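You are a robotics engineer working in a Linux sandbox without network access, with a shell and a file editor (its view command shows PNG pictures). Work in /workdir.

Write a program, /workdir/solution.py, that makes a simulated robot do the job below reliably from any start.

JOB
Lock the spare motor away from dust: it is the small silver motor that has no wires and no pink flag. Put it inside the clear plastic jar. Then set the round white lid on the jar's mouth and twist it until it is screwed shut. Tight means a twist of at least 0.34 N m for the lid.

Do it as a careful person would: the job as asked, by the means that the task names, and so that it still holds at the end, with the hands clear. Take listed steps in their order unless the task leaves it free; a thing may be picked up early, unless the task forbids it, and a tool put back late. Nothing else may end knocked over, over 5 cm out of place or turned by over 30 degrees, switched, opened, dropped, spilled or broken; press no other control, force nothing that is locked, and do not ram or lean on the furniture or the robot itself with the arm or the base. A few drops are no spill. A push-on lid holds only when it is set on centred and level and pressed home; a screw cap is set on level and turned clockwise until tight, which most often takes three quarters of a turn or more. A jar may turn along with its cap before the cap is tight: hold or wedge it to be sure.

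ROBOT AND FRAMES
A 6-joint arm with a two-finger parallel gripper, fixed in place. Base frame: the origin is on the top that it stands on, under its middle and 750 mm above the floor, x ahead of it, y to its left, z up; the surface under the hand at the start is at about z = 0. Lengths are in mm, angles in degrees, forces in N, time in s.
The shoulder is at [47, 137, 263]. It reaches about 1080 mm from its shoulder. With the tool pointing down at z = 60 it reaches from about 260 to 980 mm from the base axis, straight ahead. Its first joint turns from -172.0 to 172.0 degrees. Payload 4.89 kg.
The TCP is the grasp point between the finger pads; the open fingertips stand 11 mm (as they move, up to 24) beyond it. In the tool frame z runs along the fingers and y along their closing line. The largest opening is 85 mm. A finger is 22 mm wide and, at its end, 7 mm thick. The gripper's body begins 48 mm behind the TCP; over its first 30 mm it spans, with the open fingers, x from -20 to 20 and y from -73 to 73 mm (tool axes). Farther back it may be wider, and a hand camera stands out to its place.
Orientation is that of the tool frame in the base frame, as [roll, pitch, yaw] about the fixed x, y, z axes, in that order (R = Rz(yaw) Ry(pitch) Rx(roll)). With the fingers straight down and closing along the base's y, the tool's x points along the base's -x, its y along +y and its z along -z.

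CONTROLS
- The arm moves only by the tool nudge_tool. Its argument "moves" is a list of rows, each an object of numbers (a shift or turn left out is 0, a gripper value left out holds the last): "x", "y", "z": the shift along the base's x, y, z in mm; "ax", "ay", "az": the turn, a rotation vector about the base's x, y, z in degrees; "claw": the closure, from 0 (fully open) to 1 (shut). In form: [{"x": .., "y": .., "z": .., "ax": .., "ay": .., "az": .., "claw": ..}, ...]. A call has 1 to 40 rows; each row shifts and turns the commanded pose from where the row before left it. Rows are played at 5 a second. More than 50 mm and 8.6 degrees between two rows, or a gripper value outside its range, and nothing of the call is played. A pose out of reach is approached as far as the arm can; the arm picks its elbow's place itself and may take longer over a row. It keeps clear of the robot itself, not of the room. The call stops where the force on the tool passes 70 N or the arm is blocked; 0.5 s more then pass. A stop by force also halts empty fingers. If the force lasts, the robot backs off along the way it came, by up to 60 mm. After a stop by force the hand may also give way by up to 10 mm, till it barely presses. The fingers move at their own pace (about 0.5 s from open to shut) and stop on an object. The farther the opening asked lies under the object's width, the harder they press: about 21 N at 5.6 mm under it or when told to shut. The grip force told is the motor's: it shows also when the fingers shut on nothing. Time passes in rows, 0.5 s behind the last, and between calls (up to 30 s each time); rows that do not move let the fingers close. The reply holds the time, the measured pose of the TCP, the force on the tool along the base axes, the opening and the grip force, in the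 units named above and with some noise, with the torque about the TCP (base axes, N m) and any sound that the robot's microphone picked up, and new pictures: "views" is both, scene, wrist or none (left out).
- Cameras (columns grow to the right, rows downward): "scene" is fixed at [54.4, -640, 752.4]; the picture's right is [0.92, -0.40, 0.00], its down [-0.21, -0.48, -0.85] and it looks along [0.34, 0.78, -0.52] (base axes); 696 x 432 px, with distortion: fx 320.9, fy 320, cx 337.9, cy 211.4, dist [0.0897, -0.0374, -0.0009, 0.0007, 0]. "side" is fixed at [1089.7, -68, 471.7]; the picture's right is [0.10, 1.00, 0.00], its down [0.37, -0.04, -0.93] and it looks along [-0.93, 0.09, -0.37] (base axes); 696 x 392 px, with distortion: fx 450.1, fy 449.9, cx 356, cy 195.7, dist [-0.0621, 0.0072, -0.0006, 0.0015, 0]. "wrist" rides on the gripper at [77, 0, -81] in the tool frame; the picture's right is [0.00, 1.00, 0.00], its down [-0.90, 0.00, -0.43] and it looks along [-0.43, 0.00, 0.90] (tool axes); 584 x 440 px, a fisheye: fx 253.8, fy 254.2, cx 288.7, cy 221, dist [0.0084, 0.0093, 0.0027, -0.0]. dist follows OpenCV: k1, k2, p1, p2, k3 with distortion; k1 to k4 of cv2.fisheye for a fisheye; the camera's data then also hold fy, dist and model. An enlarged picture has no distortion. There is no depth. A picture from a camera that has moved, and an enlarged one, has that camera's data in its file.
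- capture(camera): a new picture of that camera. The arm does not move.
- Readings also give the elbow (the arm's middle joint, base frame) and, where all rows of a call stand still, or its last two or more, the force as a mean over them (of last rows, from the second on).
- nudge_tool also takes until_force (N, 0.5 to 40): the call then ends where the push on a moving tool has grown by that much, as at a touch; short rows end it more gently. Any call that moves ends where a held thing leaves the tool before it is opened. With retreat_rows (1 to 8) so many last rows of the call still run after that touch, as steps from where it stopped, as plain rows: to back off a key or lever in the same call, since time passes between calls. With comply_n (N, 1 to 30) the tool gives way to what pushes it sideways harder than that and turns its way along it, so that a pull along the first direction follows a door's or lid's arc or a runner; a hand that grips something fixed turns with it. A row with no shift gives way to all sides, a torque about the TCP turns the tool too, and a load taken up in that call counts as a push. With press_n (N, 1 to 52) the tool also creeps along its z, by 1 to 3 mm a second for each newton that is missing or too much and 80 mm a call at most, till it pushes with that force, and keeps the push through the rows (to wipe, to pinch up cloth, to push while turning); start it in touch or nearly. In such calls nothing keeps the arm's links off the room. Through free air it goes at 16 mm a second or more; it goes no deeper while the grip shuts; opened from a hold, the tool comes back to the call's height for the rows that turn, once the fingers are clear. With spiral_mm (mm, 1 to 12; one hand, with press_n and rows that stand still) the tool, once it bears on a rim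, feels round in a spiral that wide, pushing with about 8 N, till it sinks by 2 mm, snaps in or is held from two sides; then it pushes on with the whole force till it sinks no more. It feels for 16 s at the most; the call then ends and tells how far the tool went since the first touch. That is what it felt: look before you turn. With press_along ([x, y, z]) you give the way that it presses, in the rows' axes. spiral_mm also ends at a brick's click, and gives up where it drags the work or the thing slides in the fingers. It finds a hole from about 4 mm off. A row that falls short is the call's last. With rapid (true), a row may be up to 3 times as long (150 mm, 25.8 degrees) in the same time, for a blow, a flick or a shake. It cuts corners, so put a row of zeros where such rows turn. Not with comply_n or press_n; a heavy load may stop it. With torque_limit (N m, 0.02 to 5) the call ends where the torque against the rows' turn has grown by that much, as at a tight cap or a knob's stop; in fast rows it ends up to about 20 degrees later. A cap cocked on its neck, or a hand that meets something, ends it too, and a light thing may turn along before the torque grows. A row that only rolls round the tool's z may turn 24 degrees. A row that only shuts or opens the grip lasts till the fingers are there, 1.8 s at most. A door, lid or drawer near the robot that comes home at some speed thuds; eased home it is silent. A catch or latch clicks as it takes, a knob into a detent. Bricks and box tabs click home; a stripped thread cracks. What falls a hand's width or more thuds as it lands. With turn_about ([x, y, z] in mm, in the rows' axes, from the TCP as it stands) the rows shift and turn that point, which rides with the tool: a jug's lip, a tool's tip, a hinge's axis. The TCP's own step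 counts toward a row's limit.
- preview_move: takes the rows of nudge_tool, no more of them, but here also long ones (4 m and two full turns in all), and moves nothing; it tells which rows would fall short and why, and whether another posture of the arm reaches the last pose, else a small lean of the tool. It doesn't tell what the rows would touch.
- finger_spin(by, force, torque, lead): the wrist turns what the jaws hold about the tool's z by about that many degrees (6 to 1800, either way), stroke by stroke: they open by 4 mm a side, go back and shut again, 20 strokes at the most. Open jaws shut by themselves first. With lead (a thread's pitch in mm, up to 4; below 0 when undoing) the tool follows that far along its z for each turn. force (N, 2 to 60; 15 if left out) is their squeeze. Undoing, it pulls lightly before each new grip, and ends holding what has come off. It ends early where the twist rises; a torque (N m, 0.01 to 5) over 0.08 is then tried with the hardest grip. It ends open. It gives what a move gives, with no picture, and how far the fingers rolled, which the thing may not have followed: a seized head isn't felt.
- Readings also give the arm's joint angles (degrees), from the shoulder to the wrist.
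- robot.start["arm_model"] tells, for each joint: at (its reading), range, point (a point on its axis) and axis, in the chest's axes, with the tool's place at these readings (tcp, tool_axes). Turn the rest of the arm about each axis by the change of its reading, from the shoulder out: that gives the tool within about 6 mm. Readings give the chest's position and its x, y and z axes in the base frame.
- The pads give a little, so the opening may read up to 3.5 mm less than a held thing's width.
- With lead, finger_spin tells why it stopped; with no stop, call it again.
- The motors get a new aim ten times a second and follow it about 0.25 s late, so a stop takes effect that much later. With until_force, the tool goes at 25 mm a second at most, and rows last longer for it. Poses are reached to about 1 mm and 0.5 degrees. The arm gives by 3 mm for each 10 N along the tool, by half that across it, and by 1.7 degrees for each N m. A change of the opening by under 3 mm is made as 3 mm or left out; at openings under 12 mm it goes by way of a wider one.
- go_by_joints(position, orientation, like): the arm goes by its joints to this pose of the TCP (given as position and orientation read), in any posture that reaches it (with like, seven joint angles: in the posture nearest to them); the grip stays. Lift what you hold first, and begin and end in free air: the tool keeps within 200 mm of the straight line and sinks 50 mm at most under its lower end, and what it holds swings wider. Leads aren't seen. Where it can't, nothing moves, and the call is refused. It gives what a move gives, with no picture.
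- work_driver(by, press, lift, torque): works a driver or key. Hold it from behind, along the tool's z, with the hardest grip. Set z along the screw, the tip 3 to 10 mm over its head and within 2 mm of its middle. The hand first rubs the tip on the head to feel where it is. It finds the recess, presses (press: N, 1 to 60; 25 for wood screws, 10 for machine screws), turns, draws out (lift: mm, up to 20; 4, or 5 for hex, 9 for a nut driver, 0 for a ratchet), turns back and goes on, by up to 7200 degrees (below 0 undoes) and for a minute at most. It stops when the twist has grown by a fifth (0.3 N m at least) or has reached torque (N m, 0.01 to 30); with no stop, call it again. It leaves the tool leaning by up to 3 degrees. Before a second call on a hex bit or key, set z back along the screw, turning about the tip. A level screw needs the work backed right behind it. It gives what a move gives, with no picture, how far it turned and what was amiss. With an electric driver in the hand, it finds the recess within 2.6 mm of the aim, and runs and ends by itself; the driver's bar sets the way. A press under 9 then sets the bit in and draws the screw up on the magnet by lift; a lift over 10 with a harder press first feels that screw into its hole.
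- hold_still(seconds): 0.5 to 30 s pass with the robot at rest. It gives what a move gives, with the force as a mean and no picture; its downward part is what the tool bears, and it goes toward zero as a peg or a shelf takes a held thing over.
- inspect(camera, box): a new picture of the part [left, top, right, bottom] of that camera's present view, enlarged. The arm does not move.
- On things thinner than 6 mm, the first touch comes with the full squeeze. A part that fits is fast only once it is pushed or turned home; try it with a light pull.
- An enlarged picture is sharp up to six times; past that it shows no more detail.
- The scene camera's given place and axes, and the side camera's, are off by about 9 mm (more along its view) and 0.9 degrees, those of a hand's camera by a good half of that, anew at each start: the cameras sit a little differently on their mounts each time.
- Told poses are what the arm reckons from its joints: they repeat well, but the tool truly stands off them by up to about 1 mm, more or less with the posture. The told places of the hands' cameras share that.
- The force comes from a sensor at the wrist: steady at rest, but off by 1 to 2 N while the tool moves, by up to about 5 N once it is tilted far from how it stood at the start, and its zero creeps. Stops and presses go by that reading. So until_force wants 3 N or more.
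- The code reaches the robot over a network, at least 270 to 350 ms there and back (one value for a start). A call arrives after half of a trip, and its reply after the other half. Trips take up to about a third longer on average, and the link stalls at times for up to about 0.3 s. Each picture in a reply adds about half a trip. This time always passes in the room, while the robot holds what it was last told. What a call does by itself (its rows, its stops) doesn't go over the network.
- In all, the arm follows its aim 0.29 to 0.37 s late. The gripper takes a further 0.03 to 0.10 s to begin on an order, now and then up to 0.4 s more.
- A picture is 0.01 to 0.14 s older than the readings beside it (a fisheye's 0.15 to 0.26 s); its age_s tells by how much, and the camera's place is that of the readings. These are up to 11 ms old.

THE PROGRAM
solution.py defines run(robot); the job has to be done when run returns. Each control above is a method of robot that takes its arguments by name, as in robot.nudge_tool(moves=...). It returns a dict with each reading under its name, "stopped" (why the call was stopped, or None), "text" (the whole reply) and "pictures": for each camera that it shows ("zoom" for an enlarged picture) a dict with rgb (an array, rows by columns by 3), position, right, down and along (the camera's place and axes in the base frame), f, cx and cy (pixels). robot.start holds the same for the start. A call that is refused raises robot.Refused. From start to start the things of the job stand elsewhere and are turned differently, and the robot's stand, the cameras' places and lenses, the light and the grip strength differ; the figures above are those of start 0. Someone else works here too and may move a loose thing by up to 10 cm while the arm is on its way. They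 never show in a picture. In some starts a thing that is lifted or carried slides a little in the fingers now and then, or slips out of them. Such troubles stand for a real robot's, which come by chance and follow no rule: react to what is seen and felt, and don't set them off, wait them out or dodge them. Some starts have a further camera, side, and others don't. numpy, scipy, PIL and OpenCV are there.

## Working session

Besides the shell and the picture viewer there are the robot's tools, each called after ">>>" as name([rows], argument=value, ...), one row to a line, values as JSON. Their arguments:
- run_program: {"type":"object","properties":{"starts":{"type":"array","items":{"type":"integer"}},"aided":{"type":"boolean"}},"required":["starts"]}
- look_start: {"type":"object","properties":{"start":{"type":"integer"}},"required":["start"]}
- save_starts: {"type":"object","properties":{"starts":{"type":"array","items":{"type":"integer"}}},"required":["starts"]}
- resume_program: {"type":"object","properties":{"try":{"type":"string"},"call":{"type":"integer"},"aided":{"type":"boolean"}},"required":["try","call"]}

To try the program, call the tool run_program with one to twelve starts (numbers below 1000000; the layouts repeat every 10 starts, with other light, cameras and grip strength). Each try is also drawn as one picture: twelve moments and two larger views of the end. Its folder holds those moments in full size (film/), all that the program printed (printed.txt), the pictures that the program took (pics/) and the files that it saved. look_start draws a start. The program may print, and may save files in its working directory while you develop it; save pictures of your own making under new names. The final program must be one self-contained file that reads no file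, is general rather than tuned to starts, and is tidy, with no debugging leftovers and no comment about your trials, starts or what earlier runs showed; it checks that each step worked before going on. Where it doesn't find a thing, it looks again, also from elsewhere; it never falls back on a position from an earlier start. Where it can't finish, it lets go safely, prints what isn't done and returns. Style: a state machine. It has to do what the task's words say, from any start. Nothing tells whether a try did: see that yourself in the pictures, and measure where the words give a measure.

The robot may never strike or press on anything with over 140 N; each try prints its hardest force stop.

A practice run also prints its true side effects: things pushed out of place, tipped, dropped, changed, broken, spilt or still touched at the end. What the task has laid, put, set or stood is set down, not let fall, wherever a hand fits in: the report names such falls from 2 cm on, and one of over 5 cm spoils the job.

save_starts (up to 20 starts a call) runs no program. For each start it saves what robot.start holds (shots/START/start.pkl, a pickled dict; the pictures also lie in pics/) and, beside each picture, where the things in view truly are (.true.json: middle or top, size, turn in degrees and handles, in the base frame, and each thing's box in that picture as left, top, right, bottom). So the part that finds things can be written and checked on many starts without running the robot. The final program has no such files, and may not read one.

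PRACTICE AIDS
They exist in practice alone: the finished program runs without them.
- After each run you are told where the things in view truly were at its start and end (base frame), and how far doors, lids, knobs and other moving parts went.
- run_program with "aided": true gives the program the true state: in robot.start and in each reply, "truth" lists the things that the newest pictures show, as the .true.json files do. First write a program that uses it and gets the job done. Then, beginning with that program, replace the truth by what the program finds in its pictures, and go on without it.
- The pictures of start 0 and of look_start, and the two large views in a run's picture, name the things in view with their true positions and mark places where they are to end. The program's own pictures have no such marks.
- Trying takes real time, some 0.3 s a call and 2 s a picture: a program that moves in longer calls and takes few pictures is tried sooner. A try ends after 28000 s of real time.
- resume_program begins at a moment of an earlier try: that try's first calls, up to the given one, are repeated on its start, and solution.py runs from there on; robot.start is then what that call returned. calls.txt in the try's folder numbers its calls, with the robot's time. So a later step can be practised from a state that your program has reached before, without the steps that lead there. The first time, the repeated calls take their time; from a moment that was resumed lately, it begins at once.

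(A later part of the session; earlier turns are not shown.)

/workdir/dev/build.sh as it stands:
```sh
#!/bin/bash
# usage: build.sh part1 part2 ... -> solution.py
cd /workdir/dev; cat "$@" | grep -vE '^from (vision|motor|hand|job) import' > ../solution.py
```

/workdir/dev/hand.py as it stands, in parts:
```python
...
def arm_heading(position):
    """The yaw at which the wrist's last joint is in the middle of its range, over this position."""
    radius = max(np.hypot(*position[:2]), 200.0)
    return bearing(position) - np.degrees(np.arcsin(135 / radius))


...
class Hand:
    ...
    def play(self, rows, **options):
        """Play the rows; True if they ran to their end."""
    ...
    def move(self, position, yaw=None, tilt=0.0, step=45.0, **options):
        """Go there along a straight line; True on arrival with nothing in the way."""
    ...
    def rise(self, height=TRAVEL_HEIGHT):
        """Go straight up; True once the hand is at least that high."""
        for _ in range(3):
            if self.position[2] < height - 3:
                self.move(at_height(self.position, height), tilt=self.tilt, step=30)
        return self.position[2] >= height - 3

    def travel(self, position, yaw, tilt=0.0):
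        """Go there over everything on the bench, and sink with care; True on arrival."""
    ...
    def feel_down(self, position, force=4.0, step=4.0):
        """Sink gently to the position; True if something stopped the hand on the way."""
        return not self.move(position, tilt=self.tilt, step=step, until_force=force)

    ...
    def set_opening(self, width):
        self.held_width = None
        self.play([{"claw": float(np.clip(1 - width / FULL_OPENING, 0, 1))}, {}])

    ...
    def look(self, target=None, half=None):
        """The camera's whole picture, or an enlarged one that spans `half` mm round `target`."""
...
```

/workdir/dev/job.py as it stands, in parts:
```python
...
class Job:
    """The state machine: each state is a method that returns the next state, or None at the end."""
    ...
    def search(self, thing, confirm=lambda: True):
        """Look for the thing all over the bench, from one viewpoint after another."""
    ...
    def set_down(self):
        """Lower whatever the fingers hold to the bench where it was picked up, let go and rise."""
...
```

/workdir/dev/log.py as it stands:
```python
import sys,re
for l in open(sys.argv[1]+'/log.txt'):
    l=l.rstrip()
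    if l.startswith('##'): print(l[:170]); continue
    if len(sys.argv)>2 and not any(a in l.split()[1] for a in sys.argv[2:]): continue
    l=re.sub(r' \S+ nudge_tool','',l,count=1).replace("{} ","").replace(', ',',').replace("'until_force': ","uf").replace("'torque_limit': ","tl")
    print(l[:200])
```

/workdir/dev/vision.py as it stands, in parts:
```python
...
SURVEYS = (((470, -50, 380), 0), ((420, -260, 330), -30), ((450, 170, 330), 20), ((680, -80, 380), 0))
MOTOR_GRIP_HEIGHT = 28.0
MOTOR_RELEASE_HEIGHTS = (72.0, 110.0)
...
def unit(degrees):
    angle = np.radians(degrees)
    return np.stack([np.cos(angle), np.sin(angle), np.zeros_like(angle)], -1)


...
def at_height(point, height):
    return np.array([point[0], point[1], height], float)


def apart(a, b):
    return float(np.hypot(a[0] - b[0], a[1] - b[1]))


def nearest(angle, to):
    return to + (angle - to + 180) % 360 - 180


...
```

```bash
cd /workdir; grep -E "^(38|39|40|58|59|60|78|79|80) " runs/028_start25/log.txt | cut -c1-260; grep -E "TRUTH" runs/028_start25/log.txt | cut -c1-200; echo; grep -E "pick_motor|put_motor" runs/023_start25/log.txt | tail -18 | cut -c1-200
```

```text
38 pick_motor nudge_tool 6 {} t 64.0 p [485.6, 55.3, 149.7] o [179.9, -0.2, -109.9] F [-0.2, 0.3, -0.2] Tz -0.01 w 20.0 37.7 j6 -80.7  
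39 put_motor nudge_tool 27 {} t 69.5 p [451.0, -122.9, 149.6] o [-179.8, 0.0, 58.7] F [0.1, 0.3, 0.4] Tz 0.0 w 0.0 31.0 j6 84.8 stopped in row 24: the held thing left the tool; the commanded pose is now the measured one 
40 put_back nudge_tool 2 {} t 71.1 p [451.0, -122.9, 149.5] o [-179.8, 0.1, 58.6] F [0.1, 0.3, 0.4] Tz 0.0 w 16.0 0.1 j6 84.9  
58 pick_motor nudge_tool 6 {} t 103.0 p [459.6, -69.6, 150.1] o [-179.9, -0.2, 93.8] F [0.1, 0.2, 0.2] Tz 0.0 w 20.0 37.7 j6 57.0  
59 put_motor nudge_tool 14 {} t 104.5 p [461.2, -110.2, 149.9] o [-180.0, 0.1, 66.4] F [-0.1, 0.4, 0.1] Tz -0.01 w 0.0 30.7 j6 79.5 stopped in row 4: the held thing left the tool; the commanded pose is now the measured one 
60 put_back nudge_tool 2 {} t 106.0 p [461.1, -110.2, 149.9] o [179.9, 0.1, 66.5] F [-0.2, 0.5, 0.1] Tz -0.01 w 16.0 0.0 j6 79.5  
78 pick_motor nudge_tool 6 {} t 137.8 p [460.5, -90.6, 150.6] o [-179.8, 0.0, 80.2] F [-0.6, 0.3, -0.3] Tz -0.01 w 20.0 38.1 j6 68.0  
79 put_motor nudge_tool 14 {} t 140.7 p [384.0, -2.3, 150.5] o [179.9, -19.2, 160.4] F [0.4, 0.2, 0.4] Tz 0.05 w 0.0 30.7 j6 -3.9 stopped in row 11: the held thing left the tool; the commanded pose is now the measured one 
80 put_back nudge_tool 2 {} t 142.3 p [384.1, -2.5, 150.4] o [179.9, -19.3, 160.3] F [0.4, 0.4, 0.5] Tz 0.06 w 16.0 0.1 j6 -3.9  
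4 calibrate TRUTH {'parts jar': ([369.0, -205.0, 49.0], -147.0, 0), 'spare motor': ([486.0, 54.0, 8.0], -19.0, 0)}
8 calibrate TRUTH {'lid': ([650.0, -210.0, 8.0], 0.0, 0)}
43 check_motor TRUTH {'spare motor': ([460.0, -67.0, 10.0], -177.0, 46)}
63 check_motor TRUTH {'spare motor': ([461.0, -87.0, 10.0], 170.0, 46)}
83 check_motor TRUTH {'spare motor': ([389.0, -14.0, 10.0], -120.0, 46)}
109 put_motor TRUTH {'spare motor': ([275.0, 0.0, 10.0], -90.0, 46)}
126 put_motor TRUTH {'spare motor': ([419.0, -262.0, 129.0], -115.0, 47)}
130 put_motor TRUTH {'spare motor': ([367.0, -204.0, 115.0], -115.0, 47)}
138 check_motor TRUTH {'parts jar': ([369.0, -205.0, 49.0], -148.0, 0), 'spare motor': ([381.0, -210.0, 12.0], -135.0, 0)}

44 pick_motor nudge_tool 7 {} t 70.4 p [414.7, 86.4, 150.0] o [-179.8, 0.1, -138.0] F [0.1, -0.1, 0.6] Tz 0.0 w 36.5 0.0 j6 -49.8  
45 pick_motor nudge_tool 18 {'until_force': 8} t 75.0 p [414.7, 86.5, 65.5] o [179.9, 0.0, -137.9] F [-0.1, 0.2, 0.8] Tz -0.01 w 36.5 0.0 j6 -50.0  
46 pick_motor nudge_tool 1 {} t 76.1 p [414.6, 86.5, 65.8] o [-180.0, 0.0, -137.9] F [0.3, 0.3, 0.4] Tz 0.0 w 36.5 0.2 j6 -49.9  
48 pick_motor nudge_tool 10 {'until_force': 4.0} t 79.8 p [415.8, 86.0, 27.2] o [-180.0, -0.1, -137.9] F [-0.1, 0.2, 0.4] Tz 0.0 w 36.5 0.0 j6 -49.9  
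49 pick_motor nudge_tool 2 {} t 81.3 p [415.9, 86.0, 27.4] o [-180.0, 0.0, -138.0] F [-0.1, -0.1, 0.7] Tz 0.0 w 20.0 37.3 j6 -49.9  
50 pick_motor nudge_tool 6 {} t 83.5 p [415.8, 86.6, 150.0] o [-180.0, -0.1, -137.9] F [-0.1, -0.1, 0.1] Tz -0.01 w 20.0 38.2 j6 -49.8  
51 put_motor nudge_tool 12 {} t 86.8 p [421.4, -262.2, 149.5] o [179.8, 0.3, 132.4] F [-0.7, 0.1, -0.2] Tz -0.01 w 20.0 37.5 j6 -6.0  
52 put_motor nudge_tool 2 {} t 88.1 p [421.3, -262.1, 150.2] o [179.9, -0.2, 132.5] F [-0.3, 0.4, 0.0] Tz 0.0 w 20.0 37.8 j6 -5.9  
53 put_motor TRUTH {'spare motor': ([420.0, -260.0, 130.0], -138.0, 1)}
54 put_motor nudge_tool 3 {} t 90.2 p [368.4, -206.6, 150.4] o [-179.6, -0.2, 131.9] F [0.5, -0.1, 0.4] Tz 0.01 w 20.0 37.8 j6 -6.7  
55 put_motor nudge_tool 3 {'until_force': 8} t 91.8 p [368.8, -205.2, 135.8] o [179.9, -0.3, 132.0] F [0.3, 0.0, 0.5] Tz 0.01 w 20.0 37.5 j6 -6.9  
56 put_motor nudge_tool 1 {} t 92.9 p [368.9, -205.4, 136.0] o [179.9, -0.3, 132.0] F [0.1, 0.1, 0.3] Tz 0.02 w 20.0 37.7 j6 -6.9  
57 put_motor TRUTH {'spare motor': ([367.0, -203.0, 115.0], -138.0, 1)}
58 put_motor nudge_tool 17 {'until_force': 4.0} t 97.5 p [369.1, -206.5, 83.0] o [179.8, 0.2, 132.0] F [-0.4, 0.4, 1.3] Tz 0.01 w 20.0 37.4 j6 -7.0 stopped in row 16: the force on the tool changed by 
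59 put_motor nudge_tool 1 {} t 98.6 p [368.2, -205.9, 84.7] o [179.7, 0.1, 132.0] F [0.0, 0.1, -0.1] Tz 0.0 w 20.0 37.6 j6 -7.1  
60 put_motor nudge_tool 2 {} t 100.1 p [368.4, -205.7, 86.1] o [179.8, 0.2, 132.0] F [0.2, 0.8, 0.1] Tz 0.0 w 23.7 0.0 j6 -7.1  
61 put_motor nudge_tool 2 {} t 101.7 p [368.4, -205.7, 86.0] o [179.8, 0.2, 132.0] F [-0.1, 0.6, 0.3] Tz 0.0 w 13.6 0.0 j6 -7.1  
62 put_motor nudge_tool 4 {} t 103.4 p [368.5, -205.9, 149.5] o [179.9, -0.1, 132.0] F [0.1, 0.2, 0.0] Tz 0.0 w 13.6 0.0 j6 -6.9  
```

```bash
cd /workdir; for d in runs/02[2-4]_start*; do echo -n "${d#runs/} "; grep -E "pick_motor nudge_tool 2 \{\}.* w (1[4-9]|2[01])\.[0-9] [1-9][0-9]" $d/log.txt | sed -E 's/.* p \[[^,]*, [^,]*, ([0-9.]*)\].* w ([0-9.]*) ([0-9.]*).*/\1/' | tr '\n' ' '; echo -n " left: "; grep -c "left the tool" $d/log.txt; done; grep -l "left the tool" runs/*/log.txt; grep -h "left the tool" runs/01*/log.txt runs/024*/log.txt | cut -c1-200
```

```text
022_start4 28.3  left: 0
022_start6 27.8  left: 1
022_start7 27.8  left: 0
022_start8 28.4  left: 0
023_start20 27.4  left: 0
023_start21 28.8  left: 0
023_start22 27.6  left: 0
023_start23 27.7  left: 0
023_start24 27.7  left: 0
023_start25 27.4  left: 0
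023_start26 27.7  left: 0
023_start27 27.9  left: 1
023_start28 28.4  left: 0
023_start29 29.1  left: 0
023_start36 28.4  left: 0
023_start46 28.2  left: 0
024_start24 27.9 28.5 27.5 27.9  left: 0
024_start26 27.4 27.8 28.5 27.3 27.7 28.1 27.3 28.9  left: 0
runs/018_start1/log.txt
runs/019_start4/log.txt
runs/019_start6/log.txt
runs/019_start8/log.txt
runs/022_start6/log.txt
runs/023_start27/log.txt
runs/028_start25/log.txt
36 put_motor nudge_tool 14 {} t 56.3 p [500.1, -248.0, 149.5] o [-179.9, -0.3, 160.6] F [0.1, 0.2, 0.3] Tz 0.0 w 0.0 30.2 j6 -25.3 stopped in row 10: the held thing left the tool; the commanded pose i
110 tighten nudge_tool 4 {} t 185.7 p [294.0, -223.2, 127.4] o [-178.9, -75.9, 105.7] F [-4.4, 0.1, 2.6] Tz -0.68 w 48.3 0.0 j6 1.0 stopped in row 4: the held thing left the tool; the commanded pose i
37 pick_motor nudge_tool 6 {} t 58.1 p [417.7, -58.2, 118.1] o [-179.9, 0.1, 173.9] F [0.2, -0.1, -0.5] Tz 0.0 w 0.0 27.3 j6 -24.8 stopped in row 4: the held thing left the tool; the commanded pose is
87 tighten nudge_tool 4 {} t 156.1 p [437.0, -228.7, 126.6] o [-179.4, -76.2, 121.1] F [-0.9, -1.4, 0.1] Tz -0.17 w 48.0 0.1 j6 1.6 stopped in row 4: the held thing left the tool; the commanded pose i
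```

```bash
cd /workdir/dev; cat > place_motor.py <<'EOF'


MOST_VISITS = 40
_put = Job.put_motor
_count = [0]


def put_motor(self):
    hand, jar = self.hand, self.jar
    spots = [(40, 0, 66), (10, 90, 54), (30, 45, 60)]
    if _count[0] >= len(spots):
        return _put(self)
    way, turn, gap = spots[_count[0]]
    p = at_height(jar.place + 112 * unit(way), 28)
    yaw = nearest(way + 180 + turn, arm_heading(p))
    hand.travel(at_height(p, 40), yaw)
    hand.feel_down(at_height(p, 20))
    _count[0] += 1
    hand.set_opening(hand.opening + 10)
    hand.rise()
    hand.set_opening(0)
    yaw = nearest(way + 180, arm_heading(p))
    hand.travel(at_height(p + 40 * unit(way), 28), yaw)
    hand.move(at_height(jar.place + (gap + 11 + (10 if turn else 18)) * unit(way), 28), step=5, until_force=4)
    hand.play([{"x": 8 * unit(way)[0], "y": 8 * unit(way)[1]}])
    hand.rise()
    self.picked_at = None
    self.motor.place = None
    hand.travel(at_height(p + [40, 0, 0], 200), 0)
    hand.look()
    M, J = hand.robot.truth["spare motor"], hand.robot.truth["parts jar"]
    print("placed", M["centre"], M["yaw"], M["tilt"], J["centre"], round(apart(M["centre"], J["centre"])))
    return self.pick_motor


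Job.put_motor = put_motor
Job.pick_lid = lambda self: None
EOF
./build.sh vision.py hand.py job.py place_motor.py spy.py
```

```text
(no output)
```

>>> run_program(starts=[22], aided=true)

```text
start 22: the program ran to its end; ended at 333 s after 165 calls; force stops 0; side effects: none; picture: runs/029_start22/film.png
truly, at the start (base frame, mm): spare motor middle [479.0, 185.0, 8.0], turned -55.0 degrees; parts jar middle [300.0, -260.0, 49.0], turned -90.0 degrees; right pad forward key middle [583.0, 6.0, 25.0], slid to -0.0 (shut 0.0, open 2.0); left pad forward key middle [517.0, -2.0, 25.0], slid to -0.0 (shut 0.0, open 2.0); right pad inner key middle [572.0, -9.0, 25.0], slid to -0.0 (shut 0.0, open 2.0); left pad inner key middle [532.0, -15.0, 25.0], slid to -0.0 (shut 0.0, open 2.0); right pad outer key middle [597.0, -7.0, 25.0], slid to -0.0 (shut 0.0, open 2.0); left pad outer key middle [504.0, -16.0, 25.0], slid to -0.0 (shut 0.0, open 2.0); far small motor middle [554.0, 75.0, 8.0], turned -176.0 degrees; right pad reverse key middle [585.0, -22.0, 25.0], slid to -0.0 (shut 0.0, open 2.0); left pad reverse key middle [519.0, -29.0, 25.0], slid to -0.0 (shut 0.0, open 2.0); remote control lid middle [550.0, -20.0, 20.0], turned to -0.0 degrees (shut 0.0, open 125.0); wall lamp switch middle [420.0, 416.0, 559.0], turned to 12.0 degrees (shut -12.0, open 12.0); far gear motor middle [572.0, 86.0, 5.0], turned 176.0 degrees; green and black wire middle [573.0, 94.0, 4.0]; blue and red wire middle [574.0, 96.0, 3.0]
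truly, at the end (base frame, mm): spare motor middle [302.0, -264.0, 12.0], turned 31.0 degrees; parts jar middle [300.0, -260.0, 49.0], turned -91.0 degrees; spare motor shaft middle [292.0, -248.0, 12.0], turned to -0.2 degrees (shut 0.0, open 360.0); lid middle [600.0, -210.0, 8.0], turned 0.0 degrees; left pad reverse key middle [519.0, -29.0, 25.0], slid to -0.0 (shut 0.0, open 2.0); left pad outer key middle [504.0, -16.0, 25.0], slid to -0.0 (shut 0.0, open 2.0); lithium cell middle [553.0, -40.0, 9.0], turned 6.0 degrees; left pad inner key middle [532.0, -15.0, 25.0], slid to -0.0 (shut 0.0, open 2.0); left pad forward key middle [517.0, -2.0, 25.0], slid to -0.0 (shut 0.0, open 2.0); remote control lid middle [550.0, -20.0, 20.0], turned to -0.0 degrees (shut 0.0, open 125.0); remote control middle [551.0, -18.0, 10.0], turned 6.0 degrees; right pad reverse key middle [585.0, -22.0, 25.0], slid to -0.0 (shut 0.0, open 2.0); right pad inner key middle [572.0, -9.0, 25.0], slid to -0.0 (shut 0.0, open 2.0); right pad outer key middle [597.0, -7.0, 25.0], slid to -0.0 (shut 0.0, open 2.0)
truly, parts that move: right pad forward key slides from 0 (shut) to 2 (open) mm: -0 at the start, -0 to -0 on the way, -0 at the end; left pad forward key slides from 0 (shut) to 2 (open) mm: -0 at the start, -0 to -0 on the way, -0 at the end; right pad inner key slides from 0 (shut) to 2 (open) mm: -0 at the start, -0 to -0 on the way, -0 at the end; left pad inner key slides from 0 (shut) to 2 (open) mm: -0 at the start, -0 to -0 on the way, -0 at the end; right pad outer key slides from 0 (shut) to 2 (open) mm: -0 at the start, -0 to -0 on the way, -0 at the end; left pad outer key slides from 0 (shut) to 2 (open) mm: -0 at the start, -0 to -0 on the way, -0 at the end; right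 pad reverse key slides from 0 (shut) to 2 (open) mm: -0 at the start, -0 to -0 on the way, -0 at the end; left pad reverse key slides from 0 (shut) to 2 (open) mm: -0 at the start, -0 to -0 on the way, -0 at the end
not done: the lid is not on the jar, the lid is not screwed tight
```

```bash
cd /workdir; python dev/sum.py 029 | cut -c1-1500; python dev/log.py runs/029_start22 pick_motor | grep -E "^##|uf|w (1|2|3)[0-9]\.[0-9] [1-9][0-9]|TRUTH" | sed -n 4,70p | cut -c1-150
```

```text
029_start22 cal finthi picmot putmot <39 the held thing left the tool; the comman> putbac chemot picmot putmot [placed [353.0, -215.0, 8.0] 130.0 0 [300.0, -260.0, 49.0] 70] picmot putmot [placed [352.0, -248.0, 8.0] -170.0 0 [300.0, -260.0, 49.0] 53] picmot putmot [placed [370.0, -243.0, 8.0] -102.0 0 [300.0, -260.0, 49.0] 72] picmot putmot chemot <la [not done: the lid is not on the jar, the lid is not screwed tight] | 
34 17 {uf8} t 54.4 p [481.5,185.5,65.0] o [179.6,0.1,-144.0] F [0.4,0.6,0.2] Tz 0.01 w 35.9 0.0 j6 -29.4
36 10 {uf4.0} t 58.7 p [481.9,185.7,28.7] o [-179.6,0.1,-144.0] F [0.2,0.1,0.2] Tz 0.02 w 35.9 0.1 j6 -29.0
37 2 t 60.2 p [481.9,185.7,28.7] o [-179.6,0.1,-144.0] F [0.1,-0.1,0.4] Tz 0.01 w 19.9 34.6 j6 -29.0
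38 6 t 62.4 p [481.0,185.4,150.2] o [179.8,0.2,-144.0] F [0.3,0.1,-0.5] Tz 0.02 w 19.9 34.9 j6 -29.3
## state: put motor
## state: put back
## state: check motor
## state: pick motor
54 18 {uf8} t 89.9 p [475.5,167.1,66.0] o [179.8,0.0,-154.4] F [0.5,0.2,0.1] Tz 0.02 w 35.9 0.1 j6 -21.2
56 10 {uf4.0} t 94.1 p [475.5,166.3,28.0] o [-179.5,0.1,-154.4] F [0.5,0.2,0.3] Tz 0.0 w 35.9 0.1 j6 -21.0
57 2 t 95.7 p [475.4,166.3,28.0] o [-179.5,0.1,-154.4] F [0.5,0.2,0.4] Tz -0.01 w 19.9 34.3 j6 -21.0
58 6 t 97.9 p [475.5,166.1,149.8] o [180.0,-0.1,-154.4] F [0.0,0.1,-1.2] Tz 0.01 w 19.9 34.3 j6 -21.2
## state: put motor
## placed [353.0, -215.0, 8.0] 130.0 0 [300.0, -260.0, 49.0] 70
## state: pick motor
84 17 {uf8} t 158.4 p [350.4,-218.6,64.7] o [180.0,-0.1,40.3] F [0.2,0.3,0.2] Tz 0.03 w 35.9 0.0 j6 81.0
86 10 {uf4.0} t 162.5 p [351.4,-218.7,28.0] o [180.0,-0.1,40.3] F [-0.1,0.4,0.2] Tz 0.01 w 35.9 0.0 j6 81.1
87 2 t 164.1 p [351.5,-218.8,28.1] o [180.0,-0.1,40.3] F [0.1,0.1,0.5] Tz 0.0 w 19.9 34.7 j6 81.1
88 6 t 166.2 p [351.0,-218.2,150.0] o [180.0,-0.1,40.3] F [0.2,0.3,-0.4] Tz 0.0 w 19.9 35.0 j6 81.1
## state: put motor
## placed [352.0, -248.0, 8.0] -170.0 0 [300.0, -260.0, 49.0] 53
## state: pick motor
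114 18 {uf8} t 228.8 p [360.6,-250.3,65.8] o [180.0,-0.1,12.1] F [0.1,0.1,0.3] Tz 0.01 w 54.8 0.0 j6 108.0
116 10 {uf4.0} t 233.1 p [362.4,-250.5,28.2] o [180.0,-0.1,12.1] F [0.0,0.5,0.4] Tz 0.02 w 54.8 0.1 j6 108.2
117 2 t 235.3 p [362.4,-250.4,28.2] o [180.0,-0.1,12.1] F [-0.1,0.3,0.3] Tz 0.03 w 37.6 34.8 j6 108.2
118 6 t 237.4 p [361.4,-250.1,150.3] o [180.0,-0.1,12.1] F [0.2,0.2,-0.7] Tz 0.01 w 37.2 33.9 j6 108.1
## state: put motor
## placed [370.0, -243.0, 8.0] -102.0 0 [300.0, -260.0, 49.0] 72
## state: pick motor
144 18 {uf8} t 299.0 p [373.1,-244.6,65.8] o [-180.0,0.2,-12.2] F [0.0,0.1,-0.2] Tz 0.02 w 35.9 0.1 j6 134.6
146 10 {uf4.0} t 303.1 p [373.2,-244.8,27.9] o [-180.0,0.2,-12.2] F [-0.1,-0.1,-0.1] Tz 0.01 w 35.9 0.1 j6 134.6
147 2 t 304.7 p [373.2,-244.8,27.9] o [-180.0,0.2,-12.2] F [0.3,-0.2,0.3] Tz 0.0 w 19.9 35.0 j6 134.6
148 6 t 306.9 p [373.2,-244.3,149.9] o [-180.0,0.2,-12.2] F [0.0,0.0,-1.2] Tz -0.02 w 19.9 34.9 j6 134.6
## state: put motor
## state: check motor
## state: <lambda>
## not done: the lid is not on the jar, the lid is not screwed tight
## FINAL [300.0, -260.0, 49.0] -91.0 [600.0, -210.0, 8.0] 0.0 0 [302.0, -264.0, 12.0]
```

```bash
cd /workdir; grep -E "^(3[3-9]|40|59|60) " runs/029_start22/log.txt | cut -c1-230; grep TRUTH runs/029_start22/log.txt | head -5 | cut -c1-200; grep -E "pick_motor|put_motor" runs/023_start22/log.txt | sed -n 3,14p | cut -c1-200; ls runs/029_start22/film | head -20
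```

```text
33 pick_motor nudge_tool 5 {} t 50.1 p [481.5, 185.3, 149.8] o [-179.6, 0.2, -143.9] F [0.6, 0.2, 0.0] Tz -0.01 w 35.9 0.0 j6 -29.1  
34 pick_motor nudge_tool 17 {'until_force': 8} t 54.4 p [481.5, 185.5, 65.0] o [179.6, 0.1, -144.0] F [0.4, 0.6, 0.2] Tz 0.01 w 35.9 0.0 j6 -29.4  
35 pick_motor nudge_tool 1 {} t 55.6 p [481.4, 185.5, 64.5] o [179.7, 0.2, -144.0] F [0.0, 0.4, 0.3] Tz 0.01 w 35.9 0.1 j6 -29.4  
36 pick_motor nudge_tool 10 {'until_force': 4.0} t 58.7 p [481.9, 185.7, 28.7] o [-179.6, 0.1, -144.0] F [0.2, 0.1, 0.2] Tz 0.02 w 35.9 0.1 j6 -29.0  
37 pick_motor nudge_tool 2 {} t 60.2 p [481.9, 185.7, 28.7] o [-179.6, 0.1, -144.0] F [0.1, -0.1, 0.4] Tz 0.01 w 19.9 34.6 j6 -29.0  
38 pick_motor nudge_tool 6 {} t 62.4 p [481.0, 185.4, 150.2] o [179.8, 0.2, -144.0] F [0.3, 0.1, -0.5] Tz 0.02 w 19.9 34.9 j6 -29.3  
39 put_motor nudge_tool 22 {} t 63.9 p [468.8, 133.8, 150.2] o [179.6, 0.3, -168.6] F [0.4, 0.3, 0.0] Tz 0.0 w 0.0 27.3 j6 -11.8 stopped in row 4: the held thing left the tool; the commanded pose is now the measured one 
40 put_back nudge_tool 2 {} t 65.5 p [468.4, 133.8, 150.4] o [179.7, 0.3, -168.5] F [0.5, 0.6, -0.2] Tz 0.0 w 16.0 0.1 j6 -11.7  
59 put_motor nudge_tool 21 {} t 103.1 p [385.1, -190.5, 149.3] o [179.7, 0.2, 40.0] F [0.5, 0.7, -0.6] Tz 0.01 w 19.9 34.9 j6 88.9  
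60 put_motor nudge_tool 22 {'until_force': 8} t 108.5 p [385.3, -188.0, 39.4] o [179.8, 0.2, 40.1] F [0.2, 0.3, 0.2] Tz 0.0 w 19.9 34.3 j6 89.1  
4 calibrate TRUTH {'parts jar': ([300.0, -260.0, 49.0], -90.0, 0), 'spare motor': ([479.0, 185.0, 8.0], -55.0, 0)}
8 calibrate TRUTH {'lid': ([600.0, -210.0, 8.0], 0.0, 0)}
43 check_motor TRUTH {'spare motor': ([473.0, 166.0, 8.0], -63.0, 0)}
74 put_motor TRUTH {'spare motor': ([353.0, -215.0, 8.0], 130.0, 0)}
104 put_motor TRUTH {'spare motor': ([352.0, -248.0, 8.0], -170.0, 0)}
32 pick_motor nudge_tool 2 {} t 48.2 p [558.3, 191.9, 150.3] o [-179.7, 0.3, -174.3] F [0.1, 0.1, 0.1] Tz -0.01 w 35.9 0.0 j6 1.0  
33 pick_motor nudge_tool 5 {} t 50.1 p [481.0, 186.5, 149.7] o [179.9, 0.1, -143.7] F [0.5, 0.1, 0.0] Tz 0.0 w 35.9 0.2 j6 -29.4  
34 pick_motor nudge_tool 17 {'until_force': 8} t 54.5 p [480.8, 186.3, 64.6] o [179.9, 0.0, -143.8] F [0.2, 0.3, 0.2] Tz 0.02 w 35.9 0.1 j6 -29.4  
35 pick_motor nudge_tool 1 {} t 55.6 p [480.8, 186.3, 64.6] o [179.9, 0.1, -143.8] F [0.0, 0.4, 0.3] Tz 0.01 w 35.9 0.0 j6 -29.4  
37 pick_motor nudge_tool 10 {'until_force': 4.0} t 59.5 p [480.9, 186.4, 27.5] o [179.9, 0.1, -143.8] F [0.1, 0.0, 0.3] Tz 0.01 w 35.9 0.1 j6 -29.4  
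38 pick_motor nudge_tool 2 {} t 61.1 p [480.9, 186.4, 27.6] o [179.9, 0.0, -143.8] F [0.1, 0.1, 0.8] Tz 0.01 w 19.9 34.9 j6 -29.4  
39 pick_motor nudge_tool 6 {} t 63.3 p [480.5, 186.5, 150.4] o [-179.7, -0.1, -143.8] F [0.1, 0.3, -0.8] Tz -0.02 w 19.9 35.6 j6 -29.1  
40 put_motor nudge_tool 13 {} t 66.9 p [338.0, -327.8, 149.6] o [179.8, 0.0, 119.4] F [0.4, 0.6, -0.1] Tz -0.01 w 19.9 34.4 j6 -7.4  
41 put_motor nudge_tool 2 {} t 68.2 p [338.6, -326.4, 150.7] o [179.8, 0.0, 119.0] F [0.3, 0.3, -0.4] Tz -0.01 w 19.9 34.2 j6 -6.8  
42 put_motor TRUTH {'spare motor': ([337.0, -323.0, 132.0], -151.0, 0)}
43 put_motor nudge_tool 3 {} t 70.3 p [299.7, -261.2, 149.5] o [-179.5, -0.1, 119.5] F [0.5, -0.4, -0.3] Tz -0.01 w 19.9 34.3 j6 -8.8  
44 put_motor nudge_tool 3 {'until_force': 8} t 71.9 p [300.0, -260.2, 137.0] o [179.7, -0.1, 119.5] F [0.1, 0.1, 0.3] Tz 0.03 w 19.9 35.0 j6 -9.2  
00_0s.png
01_19s.png
02_44s.png
03_62s.png
04_80s.png
05_103s.png
06_124s.png
07_160s.png
08_192s.png
09_230s.png
10_294s.png
11_333s.png
```

```bash
cd /workdir/dev; sed -i 's/^MOTOR_GRIP_HEIGHT = 28.0/MOTOR_GRIP_HEIGHT = 26.0/' vision.py; ./build.sh vision.py hand.py job.py place_motor.py spy.py
```

```text
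(no output)
```

>>> run_program(starts=[22,25], aided=true)

```text
start 22: the program ran to its end; ended at 426 s after 228 calls; force stops 0; side effects: none; picture: runs/030_start22/film.png
truly, at the start (base frame, mm): spare motor middle [479.0, 185.0, 8.0], turned -55.0 degrees; parts jar middle [300.0, -260.0, 49.0], turned -90.0 degrees; right pad forward key middle [583.0, 6.0, 25.0], slid to -0.0 (shut 0.0, open 2.0); left pad forward key middle [517.0, -2.0, 25.0], slid to -0.0 (shut 0.0, open 2.0); right pad inner key middle [572.0, -9.0, 25.0], slid to -0.0 (shut 0.0, open 2.0); left pad inner key middle [532.0, -15.0, 25.0], slid to -0.0 (shut 0.0, open 2.0); right pad outer key middle [597.0, -7.0, 25.0], slid to -0.0 (shut 0.0, open 2.0); left pad outer key middle [504.0, -16.0, 25.0], slid to -0.0 (shut 0.0, open 2.0); far small motor middle [554.0, 75.0, 8.0], turned -176.0 degrees; right pad reverse key middle [585.0, -22.0, 25.0], slid to -0.0 (shut 0.0, open 2.0); left pad reverse key middle [519.0, -29.0, 25.0], slid to -0.0 (shut 0.0, open 2.0); remote control lid middle [550.0, -20.0, 20.0], turned to -0.0 degrees (shut 0.0, open 125.0); wall lamp switch middle [420.0, 416.0, 559.0], turned to 12.0 degrees (shut -12.0, open 12.0); far gear motor middle [572.0, 86.0, 5.0], turned 176.0 degrees; green and black wire middle [573.0, 94.0, 4.0]; blue and red wire middle [574.0, 96.0, 3.0]
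truly, at the end (base frame, mm): spare motor middle [302.0, -262.0, 12.0], turned 29.0 degrees; parts jar middle [300.0, -260.0, 49.0], turned -90.0 degrees; spare motor shaft middle [293.0, -246.0, 12.0], turned to -1.3 degrees (shut 0.0, open 360.0); lid middle [600.0, -210.0, 8.0], turned 0.0 degrees; left pad reverse key middle [519.0, -29.0, 25.0], slid to -0.0 (shut 0.0, open 2.0); left pad outer key middle [504.0, -16.0, 25.0], slid to -0.0 (shut 0.0, open 2.0); lithium cell middle [553.0, -40.0, 9.0], turned 6.0 degrees; left pad inner key middle [532.0, -15.0, 25.0], slid to -0.0 (shut 0.0, open 2.0); left pad forward key middle [517.0, -2.0, 25.0], slid to -0.0 (shut 0.0, open 2.0); remote control lid middle [550.0, -20.0, 20.0], turned to -0.0 degrees (shut 0.0, open 125.0); remote control middle [551.0, -18.0, 10.0], turned 6.0 degrees; right pad reverse key middle [585.0, -22.0, 25.0], slid to -0.0 (shut 0.0, open 2.0); right pad inner key middle [572.0, -9.0, 25.0], slid to -0.0 (shut 0.0, open 2.0); right pad outer key middle [597.0, -7.0, 25.0], slid to -0.0 (shut 0.0, open 2.0)
truly, parts that move: right pad forward key slides from 0 (shut) to 2 (open) mm: -0 at the start, -0 to -0 on the way, -0 at the end; left pad forward key slides from 0 (shut) to 2 (open) mm: -0 at the start, -0 to -0 on the way, -0 at the end; right pad inner key slides from 0 (shut) to 2 (open) mm: -0 at the start, -0 to -0 on the way, -0 at the end; left pad inner key slides from 0 (shut) to 2 (open) mm: -0 at the start, -0 to -0 on the way, -0 at the end; right pad outer key slides from 0 (shut) to 2 (open) mm: -0 at the start, -0 to -0 on the way, -0 at the end; left pad outer key slides from 0 (shut) to 2 (open) mm: -0 at the start, -0 to -0 on the way, -0 at the end; right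 pad reverse key slides from 0 (shut) to 2 (open) mm: -0 at the start, -0 to -0 on the way, -0 at the end; left pad reverse key slides from 0 (shut) to 2 (open) mm: -0 at the start, -0 to -0 on the way, -0 at the end
not done: the lid is not on the jar, the lid is not screwed tight

start 25: the program ran to its end; ended at 430 s after 221 calls; force stops 0; side effects: none; picture: runs/030_start25/film.png
truly, at the start (base frame, mm): spare motor middle [486.0, 54.0, 8.0], turned -19.0 degrees; parts jar middle [369.0, -205.0, 49.0], turned -147.0 degrees
truly, at the end (base frame, mm): spare motor middle [371.0, -195.0, 12.0], turned 84.0 degrees; parts jar middle [369.0, -204.0, 49.0], turned -150.0 degrees; spare motor shaft middle [353.0, -193.0, 12.0], turned to -1.0 degrees (shut 0.0, open 360.0); lid middle [650.0, -210.0, 8.0], turned 0.0 degrees; left pad reverse key middle [569.0, -29.0, 25.0], slid to -0.0 (shut 0.0, open 2.0); left pad outer key middle [554.0, -16.0, 25.0], slid to -0.0 (shut 0.0, open 2.0); lithium cell middle [603.0, -40.0, 9.0], turned 6.0 degrees; left pad inner key middle [582.0, -15.0, 25.0], slid to -0.0 (shut 0.0, open 2.0); left pad forward key middle [567.0, -2.0, 25.0], slid to -0.0 (shut 0.0, open 2.0); remote control lid middle [600.0, -20.0, 20.0], turned to -0.0 degrees (shut 0.0, open 125.0); remote control middle [601.0, -18.0, 10.0], turned 6.0 degrees; right pad reverse key middle [635.0, -22.0, 25.0], slid to -0.0 (shut 0.0, open 2.0); right pad inner key middle [622.0, -9.0, 25.0], slid to -0.0 (shut 0.0, open 2.0); right pad outer key middle [647.0, -7.0, 25.0], slid to -0.0 (shut 0.0, open 2.0); right pad forward key middle [633.0, 6.0, 25.0], slid to -0.0 (shut 0.0, open 2.0); far small motor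 flag middle [604.0, 70.0, 8.0], turned to 0.0 degrees (shut 0.0, open 360.0)
truly, parts that move: left pad outer key slides from 0 (shut) to 2 (open) mm: -0 at the start, -0 to -0 on the way, -0 at the end; left pad reverse key slides from 0 (shut) to 2 (open) mm: -0 at the start, -0 to -0 on the way, -0 at the end; left pad forward key slides from 0 (shut) to 2 (open) mm: -0 at the start, -0 to -0 on the way, -0 at the end; left pad inner key slides from 0 (shut) to 2 (open) mm: -0 at the start, -0 to -0 on the way, -0 at the end; remote control lid turns from 0 (shut) to 125 (open) degrees: -0 at the start, -0 to -0 on the way, -0 at the end; right pad inner key slides from 0 (shut) to 2 (open) mm: -0 at the start, -0 to -0 on the way, -0 at the end; right pad reverse key slides from 0 (shut) to 2 (open) mm: -0 at the start, -0 to -0 on the way, -0 at the end; right pad forward key slides from 0 (shut) to 2 (open) mm: -0 at the start, -0 to -0 on the way, -0 at the end
not done: the lid is not on the jar, the lid is not screwed tight
```

```bash
cd /workdir; python dev/sum.py 030 | cut -c1-1500; grep -h "left the tool" runs/030*/log.txt | cut -c1-200;  grep -hE "pick_motor nudge_tool 2 \{\}.* w [123][0-9]\.[0-9] [1-9][0-9]" runs/030*/log.txt | cut -c1-150
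```

```text
030_start22 cal finthi picmot putmot <39 topped in row 21: the held thing left th> putbac chemot picmot putmot [placed [346.0, -220.0, 8.0] 130.0 180 [300.0, -260.0, 49.0] 61] picmot putmot <90 topped in row 9: the held thing left the> putbac chemot picmot putmot <118 opped in row 5: the held thing left the > putbac chemot picmot putmot [placed [355.0, -247.0, 10.0] -21.0 90 [300.0, -260.0, 49.0] 57] picmot putmot [placed [366.0, -242.0, 8.0] -109.0 0 [300.0, -260.0, 49.0] 68] picmot putmot chemot <la [not done: the lid is not on the jar, the lid is not screwed tight] | 
030_start25 cal finthi picmot picmot putmot <55 opped in row 10: the held thing left the> putbac chemot picmot putmot [placed [422.0, -160.0, 8.0] 130.0 0 [369.0, -205.0, 49.0] 70] picmot putmot <105 topped in row 9: the held thing left the> putbac chemot picmot putmot [placed [421.0, -195.0, 8.0] -170.0 0 [369.0, -205.0, 49.0] 53] picmot putmot <156 topped in row 16: the held thing left th> putbac chemot picmot putmot [placed [422.0, -183.0, 8.0] 18.0 0 [369.0, -205.0, 49.0] 57] picmot putmot <215 topped in row 2: the held thing left the> putbac chemot <la [not done: the lid is not on the jar, the lid is not screwed tight] | 
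39 put_motor nudge_tool 22 {} t 67.4 p [386.9, -182.2, 149.7] o [-179.6, 0.0, 42.8] F [0.3, 0.4, -0.1] Tz -0.01 w 0.0 26.8 j6 87.1 stopped in row 21: the held thing left the tool; the commanded pose i
90 put_motor nudge_tool 22 {'until_force': 8} t 172.6 p [410.5, -241.7, 108.7] o [179.9, 0.1, 99.9] F [0.5, 0.5, 0.3] Tz -0.01 w 0.0 28.5 j6 27.2 stopped in row 9: the held thing left the tool; the co
118 put_motor nudge_tool 9 {} t 215.7 p [417.4, -241.6, 150.0] o [179.9, 0.0, 124.4] F [0.4, 0.1, 0.1] Tz 0.0 w 0.0 27.9 j6 3.4 stopped in row 5: the held thing left the tool; the commanded pose is no
55 put_motor nudge_tool 24 {} t 96.0 p [436.6, -19.4, 149.8] o [179.7, -0.2, 148.7] F [-0.1, 0.8, 0.3] Tz 0.01 w 0.0 30.7 j6 7.4 stopped in row 10: the held thing left the tool; the commanded pose is 
105 put_motor nudge_tool 9 {} t 197.4 p [479.3, -186.3, 150.0] o [179.7, -0.3, 100.2] F [-0.3, 0.2, 0.8] Tz -0.01 w 0.0 30.7 j6 38.7 stopped in row 9: the held thing left the tool; the commanded pose 
156 put_motor nudge_tool 23 {'until_force': 8} t 305.1 p [465.6, -150.8, 77.0] o [-179.8, 0.1, 74.8] F [-0.1, 0.2, 0.6] Tz 0.01 w 0.0 26.3 j6 66.9 stopped in row 16: the held thing left the tool; the 
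215 put_motor nudge_tool 2 {} t 423.9 p [368.4, -205.8, 150.3] o [179.8, -0.2, 131.8] F [0.0, 0.4, 0.3] Tz -0.01 w 0.0 30.4 j6 -6.8 stopped in row 2: the held thing left the tool; the commanded pose i
37 pick_motor nudge_tool 2 {} t 60.1 p [482.2, 185.4, 26.2] o [-180.0, -0.1, -144.0] F [0.2, 0.1, 0.7] Tz 0.02 w 19.9 34.9 j6 -29.1  
57 pick_motor nudge_tool 2 {} t 100.3 p [424.2, -100.8, 26.2] o [179.8, -0.1, 62.1] F [0.6, -0.3, 0.3] Tz -0.01 w 19.9 35.0 j6 81.5  
87 pick_motor nudge_tool 2 {} t 165.1 p [348.2, -219.5, 26.1] o [179.9, 0.2, 39.8] F [-0.1, 0.7, 2.7] Tz 0.0 w 19.9 35.3 j6 81.3  
116 pick_motor nudge_tool 2 {} t 211.7 p [427.9, -241.7, 26.2] o [-179.9, 0.1, 159.9] F [0.0, 0.5, 0.1] Tz 0.06 w 15.1 34.8 j6 -30.9  
143 pick_motor nudge_tool 2 {} t 252.8 p [451.0, -271.6, 26.4] o [180.0, 0.0, 140.1] F [-0.2, 0.1, 0.6] Tz 0.03 w 15.1 34.3 j6 -11.3  
180 pick_motor nudge_tool 2 {} t 329.5 p [359.8, -244.5, 26.1] o [-180.0, 0.0, 13.2] F [0.2, 0.3, -0.1] Tz 0.01 w 37.6 34.2 j6 107.3  
210 pick_motor nudge_tool 2 {} t 398.9 p [368.3, -243.2, 26.1] o [180.0, -0.1, 14.9] F [0.1, 0.1, 0.1] Tz 0.02 w 19.9 34.6 j6 106.8  
53 pick_motor nudge_tool 2 {} t 90.9 p [422.8, 63.7, 25.5] o [-179.8, 0.3, -132.2] F [-0.1, 0.0, 0.6] Tz 0.01 w 20.0 37.7 j6 -59.3  
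73 pick_motor nudge_tool 2 {} t 125.8 p [411.7, -88.7, 26.3] o [179.8, 0.0, 178.0] F [0.0, 0.4, 1.1] Tz 0.0 w 20.0 37.5 j6 -34.0  
103 pick_motor nudge_tool 2 {} t 192.5 p [420.3, -162.6, 25.9] o [-179.8, 0.1, 39.8] F [0.1, 0.1, 0.5] Tz 0.01 w 20.0 37.7 j6 96.1  
123 pick_motor nudge_tool 2 {} t 227.4 p [472.5, -138.0, 25.8] o [180.0, 0.2, 102.1] F [-0.3, 0.2, 1.0] Tz 0.01 w 20.0 37.4 j6 41.6  
153 pick_motor nudge_tool 2 {} t 296.5 p [429.8, -196.2, 25.5] o [-180.0, -0.1, 10.8] F [0.1, 0.3, 1.0] Tz 0.01 w 37.6 38.1 j6 122.6  
175 pick_motor nudge_tool 2 {} t 340.3 p [453.5, -157.0, 26.1] o [179.7, 0.1, -15.5] F [-0.2, 0.1, 1.0] Tz 0.01 w 20.0 37.7 j6 155.5  
205 pick_motor nudge_tool 2 {} t 407.8 p [425.0, -178.2, 25.6] o [-180.0, 0.2, 23.1] F [-0.4, 0.6, 1.5] Tz 0.01 w 37.6 37.6 j6 111.7  
```

```bash
cd /workdir/dev; (cd old/v2; cat vision.py hand.py job.py ../../spy.py | grep -vE '^from (vision|motor|hand|job) import' > /workdir/solution.py); cat > slips.py <<'EOF'
import glob,re,sys
for d in sorted(glob.glob('/workdir/runs/*_start*')):
    if d.split('/')[-1][:3]<sys.argv[1]: continue
    try: L=open(d+'/log.txt').read().splitlines()
    except Exception: continue
    out=[]; t0=None
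    for l in L:
        m=re.search(r' (\w+) nudge_tool.* t ([\d.]+) p \[[^,]*, [^,]*, ([\d.]+)\].* w ([\d.]+) ([\d.]+) j6',l)
        if not m: continue
        st,t,z,w,g=m.group(1),*map(float,m.groups()[1:])
        held=g>10 and w>8
        if t0 is None and held and st.startswith('pick'): t0=(t,st[5:8])
        elif t0 and not held:
            out.append('%s %.0f%s'%(t0[1],t-t0[0],' SLIP' if w<3 or 'left the' in l or (t0[1]=='lid' and w<64) else '')); t0=None
    print(d.split('/')[-1],', '.join(out))
EOF
python slips.py 018
```

```text
018_start1 mot 5 SLIP
018_start2 mot 18
018_start3 mot 21
018_start4 mot 20
018_start5 mot 20
018_start6 mot 18
018_start7 mot 19
018_start8 
018_start9 mot 19, lid 35
019_start1 mot 19, lid 30
019_start2 mot 16, lid 40
019_start3 mot 19, lid 33
019_start4 mot 18, lid 55
019_start5 mot 19, lid 29
019_start6 mot 2 SLIP, mot 17
019_start7 mot 17, lid 50
019_start8 mot 17, lid 30
022_start4 mot 20, lid 18
022_start6 mot 19, lid 2 SLIP, lid 18
022_start7 mot 18, lid 18
022_start8 mot 18, lid 17
023_start20 mot 20, lid 18
023_start21 mot 20, lid 17
023_start22 mot 19, lid 18
023_start23 mot 21, lid 19
023_start24 mot 19, lid 18
023_start25 mot 19, lid 17
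023_start26 mot 19, lid 19
023_start27 mot 18, lid 2 SLIP, lid 18
023_start28 mot 18, lid 17
023_start29 mot 19, lid 18
023_start36 mot 18, lid 18
023_start46 mot 18, lid 18
024_start24 mot 10, mot 11, mot 9, mot 12
024_start26 mot 10, mot 11, mot 11, mot 11, mot 12, mot 11, mot 10, mot 9
028_start25 mot 8 SLIP, mot 4 SLIP, mot 5 SLIP, mot 17, mot 18
029_start22 mot 4 SLIP, mot 18, mot 15, mot 15, mot 20
030_start22 mot 7 SLIP, mot 14, mot 8 SLIP, mot 4 SLIP, mot 14, mot 15, mot 19
030_start25 mot 5 SLIP, mot 17, mot 5 SLIP, mot 14, mot 9 SLIP, mot 15, mot 16 SLIP
```

>>> run_program(starts=[22,25], aided=true)

```text
start 22: the program ran to its end; ended at 201 s after 111 calls; force stops 0; side effects: none; picture: runs/031_start22/film.png
truly, at the start (base frame, mm): spare motor middle [479.0, 185.0, 8.0], turned -55.0 degrees; parts jar middle [300.0, -260.0, 49.0], turned -90.0 degrees; right pad forward key middle [583.0, 6.0, 25.0], slid to -0.0 (shut 0.0, open 2.0); left pad forward key middle [517.0, -2.0, 25.0], slid to -0.0 (shut 0.0, open 2.0); right pad inner key middle [572.0, -9.0, 25.0], slid to -0.0 (shut 0.0, open 2.0); left pad inner key middle [532.0, -15.0, 25.0], slid to -0.0 (shut 0.0, open 2.0); right pad outer key middle [597.0, -7.0, 25.0], slid to -0.0 (shut 0.0, open 2.0); left pad outer key middle [504.0, -16.0, 25.0], slid to -0.0 (shut 0.0, open 2.0); far small motor middle [554.0, 75.0, 8.0], turned -176.0 degrees; right pad reverse key middle [585.0, -22.0, 25.0], slid to -0.0 (shut 0.0, open 2.0); left pad reverse key middle [519.0, -29.0, 25.0], slid to -0.0 (shut 0.0, open 2.0); remote control lid middle [550.0, -20.0, 20.0], turned to -0.0 degrees (shut 0.0, open 125.0); wall lamp switch middle [420.0, 416.0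, 559.0], turned to 12.0 degrees (shut -12.0, open 12.0); far gear motor middle [572.0, 86.0, 5.0], turned 176.0 degrees; green and black wire middle [573.0, 94.0, 4.0]; blue and red wire middle [574.0, 96.0, 3.0]
truly, at the end (base frame, mm): spare motor middle [304.0, -259.0, 12.0], turned -174.0 degrees; parts jar middle [300.0, -261.0, 49.0], turned -120.0 degrees; lid middle [300.0, -261.0, 94.0], turned 27.0 degrees; left pad reverse key middle [519.0, -29.0, 25.0], slid to -0.0 (shut 0.0, open 2.0); left pad outer key middle [504.0, -16.0, 25.0], slid to -0.0 (shut 0.0, open 2.0); left pad inner key middle [532.0, -15.0, 25.0], slid to -0.0 (shut 0.0, open 2.0); lithium cell middle [553.0, -40.0, 9.0], turned 6.0 degrees; left pad forward key middle [517.0, -2.0, 25.0], slid to -0.0 (shut 0.0, open 2.0); remote control lid middle [550.0, -20.0, 20.0], turned to -0.0 degrees (shut 0.0, open 125.0); remote control middle [551.0, -18.0, 10.0], turned 6.0 degrees
truly, parts that move: right pad forward key slides from 0 (shut) to 2 (open) mm: -0 at the start, -0 to -0 on the way, -0 at the end; left pad forward key slides from 0 (shut) to 2 (open) mm: -0 at the start, -0 to -0 on the way, -0 at the end; right pad inner key slides from 0 (shut) to 2 (open) mm: -0 at the start, -0 to -0 on the way, -0 at the end; left pad inner key slides from 0 (shut) to 2 (open) mm: -0 at the start, -0 to -0 on the way, -0 at the end; right pad outer key slides from 0 (shut) to 2 (open) mm: -0 at the start, -0 to -0 on the way, -0 at the end; left pad outer key slides from 0 (shut) to 2 (open) mm: -0 at the start, -0 to -0 on the way, -0 at the end; right pad reverse key slides from 0 (shut) to 2 (open) mm: -0 at the start, -0 to -0 on the way, -0 at the end; left pad reverse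 key slides from 0 (shut) to 2 (open) mm: -0 at the start, -0 to -0 on the way, -0 at the end
done

start 25: the program ran to its end; ended at 225 s after 125 calls; force stops 0; side effects: none; picture: runs/031_start25/film.png
truly, at the start (base frame, mm): spare motor middle [486.0, 54.0, 8.0], turned -19.0 degrees; parts jar middle [369.0, -205.0, 49.0], turned -147.0 degrees
truly, at the end (base frame, mm): spare motor middle [369.0, -204.0, 12.0], turned -176.0 degrees; parts jar middle [368.0, -208.0, 49.0], turned 174.0 degrees; lid middle [368.0, -208.0, 94.0], turned 36.0 degrees; left pad reverse key middle [569.0, -29.0, 25.0], slid to -0.0 (shut 0.0, open 2.0); left pad outer key middle [554.0, -16.0, 25.0], slid to -0.0 (shut 0.0, open 2.0); left pad inner key middle [582.0, -15.0, 25.0], slid to -0.0 (shut 0.0, open 2.0); left pad forward key middle [567.0, -2.0, 25.0], slid to -0.0 (shut 0.0, open 2.0); lithium cell middle [603.0, -40.0, 9.0], turned 6.0 degrees; remote control lid middle [600.0, -20.0, 20.0], turned to -0.0 degrees (shut 0.0, open 125.0); remote control middle [601.0, -18.0, 10.0], turned 6.0 degrees; right pad reverse key middle [635.0, -22.0, 25.0], slid to -0.0 (shut 0.0, open 2.0); right pad inner key middle [622.0, -9.0, 25.0], slid to -0.0 (shut 0.0, open 2.0); right pad outer key middle [647.0, -7.0, 25.0], slid to -0.0 (shut 0.0, open 2.0); right pad forward key middle [633.0, 6.0, 25.0], slid to -0.0 (shut 0.0, open 2.0)
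truly, parts that move: left pad outer key slides from 0 (shut) to 2 (open) mm: -0 at the start, -0 to -0 on the way, -0 at the end; left pad reverse key slides from 0 (shut) to 2 (open) mm: -0 at the start, -0 to -0 on the way, -0 at the end; left pad forward key slides from 0 (shut) to 2 (open) mm: -0 at the start, -0 to -0 on the way, -0 at the end; left pad inner key slides from 0 (shut) to 2 (open) mm: -0 at the start, -0 to -0 on the way, -0 at the end; remote control lid turns from 0 (shut) to 125 (open) degrees: -0 at the start, -0 to -0 on the way, -0 at the end; right pad inner key slides from 0 (shut) to 2 (open) mm: -0 at the start, -0 to -0 on the way, -0 at the end; right pad reverse key slides from 0 (shut) to 2 (open) mm: -0 at the start, -0 to -0 on the way, -0 at the end; right pad forward key slides from 0 (shut) to 2 (open) mm: -0 at the start, -0 to -0 on the way, -0 at the end
done
```

```bash
cd /workdir; python dev/sum.py 031 | cut -c1-600; python dev/slips.py 031
```

```text
031_start22 .. [held [-0.7 -0.9 -5.2] 2.5] [lid touch True [-0.1 0.4 -0.6]] rundow [turned 265 False] tig [tighten touch [-0.3 0.7 -0.1]] [proof True 0.5] chelid [done] | run:0/0 tig:245/-21 che:269/-30
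031_start25 cal finthi picmot putmot chemot piclid <66 topped in row 6: the held thing left the> putbac piclid setlid [held [ 0.7 -1.3 -12. ] 1.1] [lid touch True [-0.1 -0.3 -0.7]] rundow [turned 267 False] tig [tighten touch [-0.6 -0.2 0. ]] [proof True 0.6] chelid [done] | run:0/0 tig:245/-23 che:264/-38
031_start22 mot 19, lid 18
031_start25 mot 20, lid 2 SLIP, lid 16
```

```bash
cd /workdir/dev; cat > carry_lid.py <<'EOF'


MOST_VISITS = 40
_count = [0]
_back = Job.put_back


def set_lid(self):
    hand = self.hand
    _count[0] += 1
    target = np.array([470., -200., 150.])
    hand.travel(target, arm_heading(target))
    hand.travel(target + [120, -10, 0], arm_heading(target))
    self.picked_at = np.array([600., -210, 20])
    self.set_down()
    self.lid.place = at_height([600, -210], 15)
    return self.pick_lid if _count[0] < 12 else None


def put_back(self):
    hand = self.hand
    at = hand.position
    _back(self)
    hand.set_opening(85)
    hand.travel(at_height(at + [77, 0, 0], 300), 0)
    hand.look()
    L = hand.robot.truth["lid"]
    print("landed", at, L["centre"], L["tilt"])
    self.lid.place = at_height(L["centre"], 15)
    if L["tilt"] > 20:
        for yaw, h, b in ((0, 150, 77), (0, 150, 0), (0, 55, 0), (0, 380, 0)):
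            hand.travel(at_height(self.lid.place + [b, 0, 0], h), yaw)
            hand.look(self.lid.place, 62)
        return None
    return self.pick_lid


def find_things(self):
    self.search(self.jar)
    self.progress = 1
    return self.pick_lid


Job.set_lid, Job.put_back, Job.find_things = set_lid, put_back, find_things
EOF
./build.sh vision.py hand.py job.py carry_lid.py spy.py
```

```text
(no output)
```

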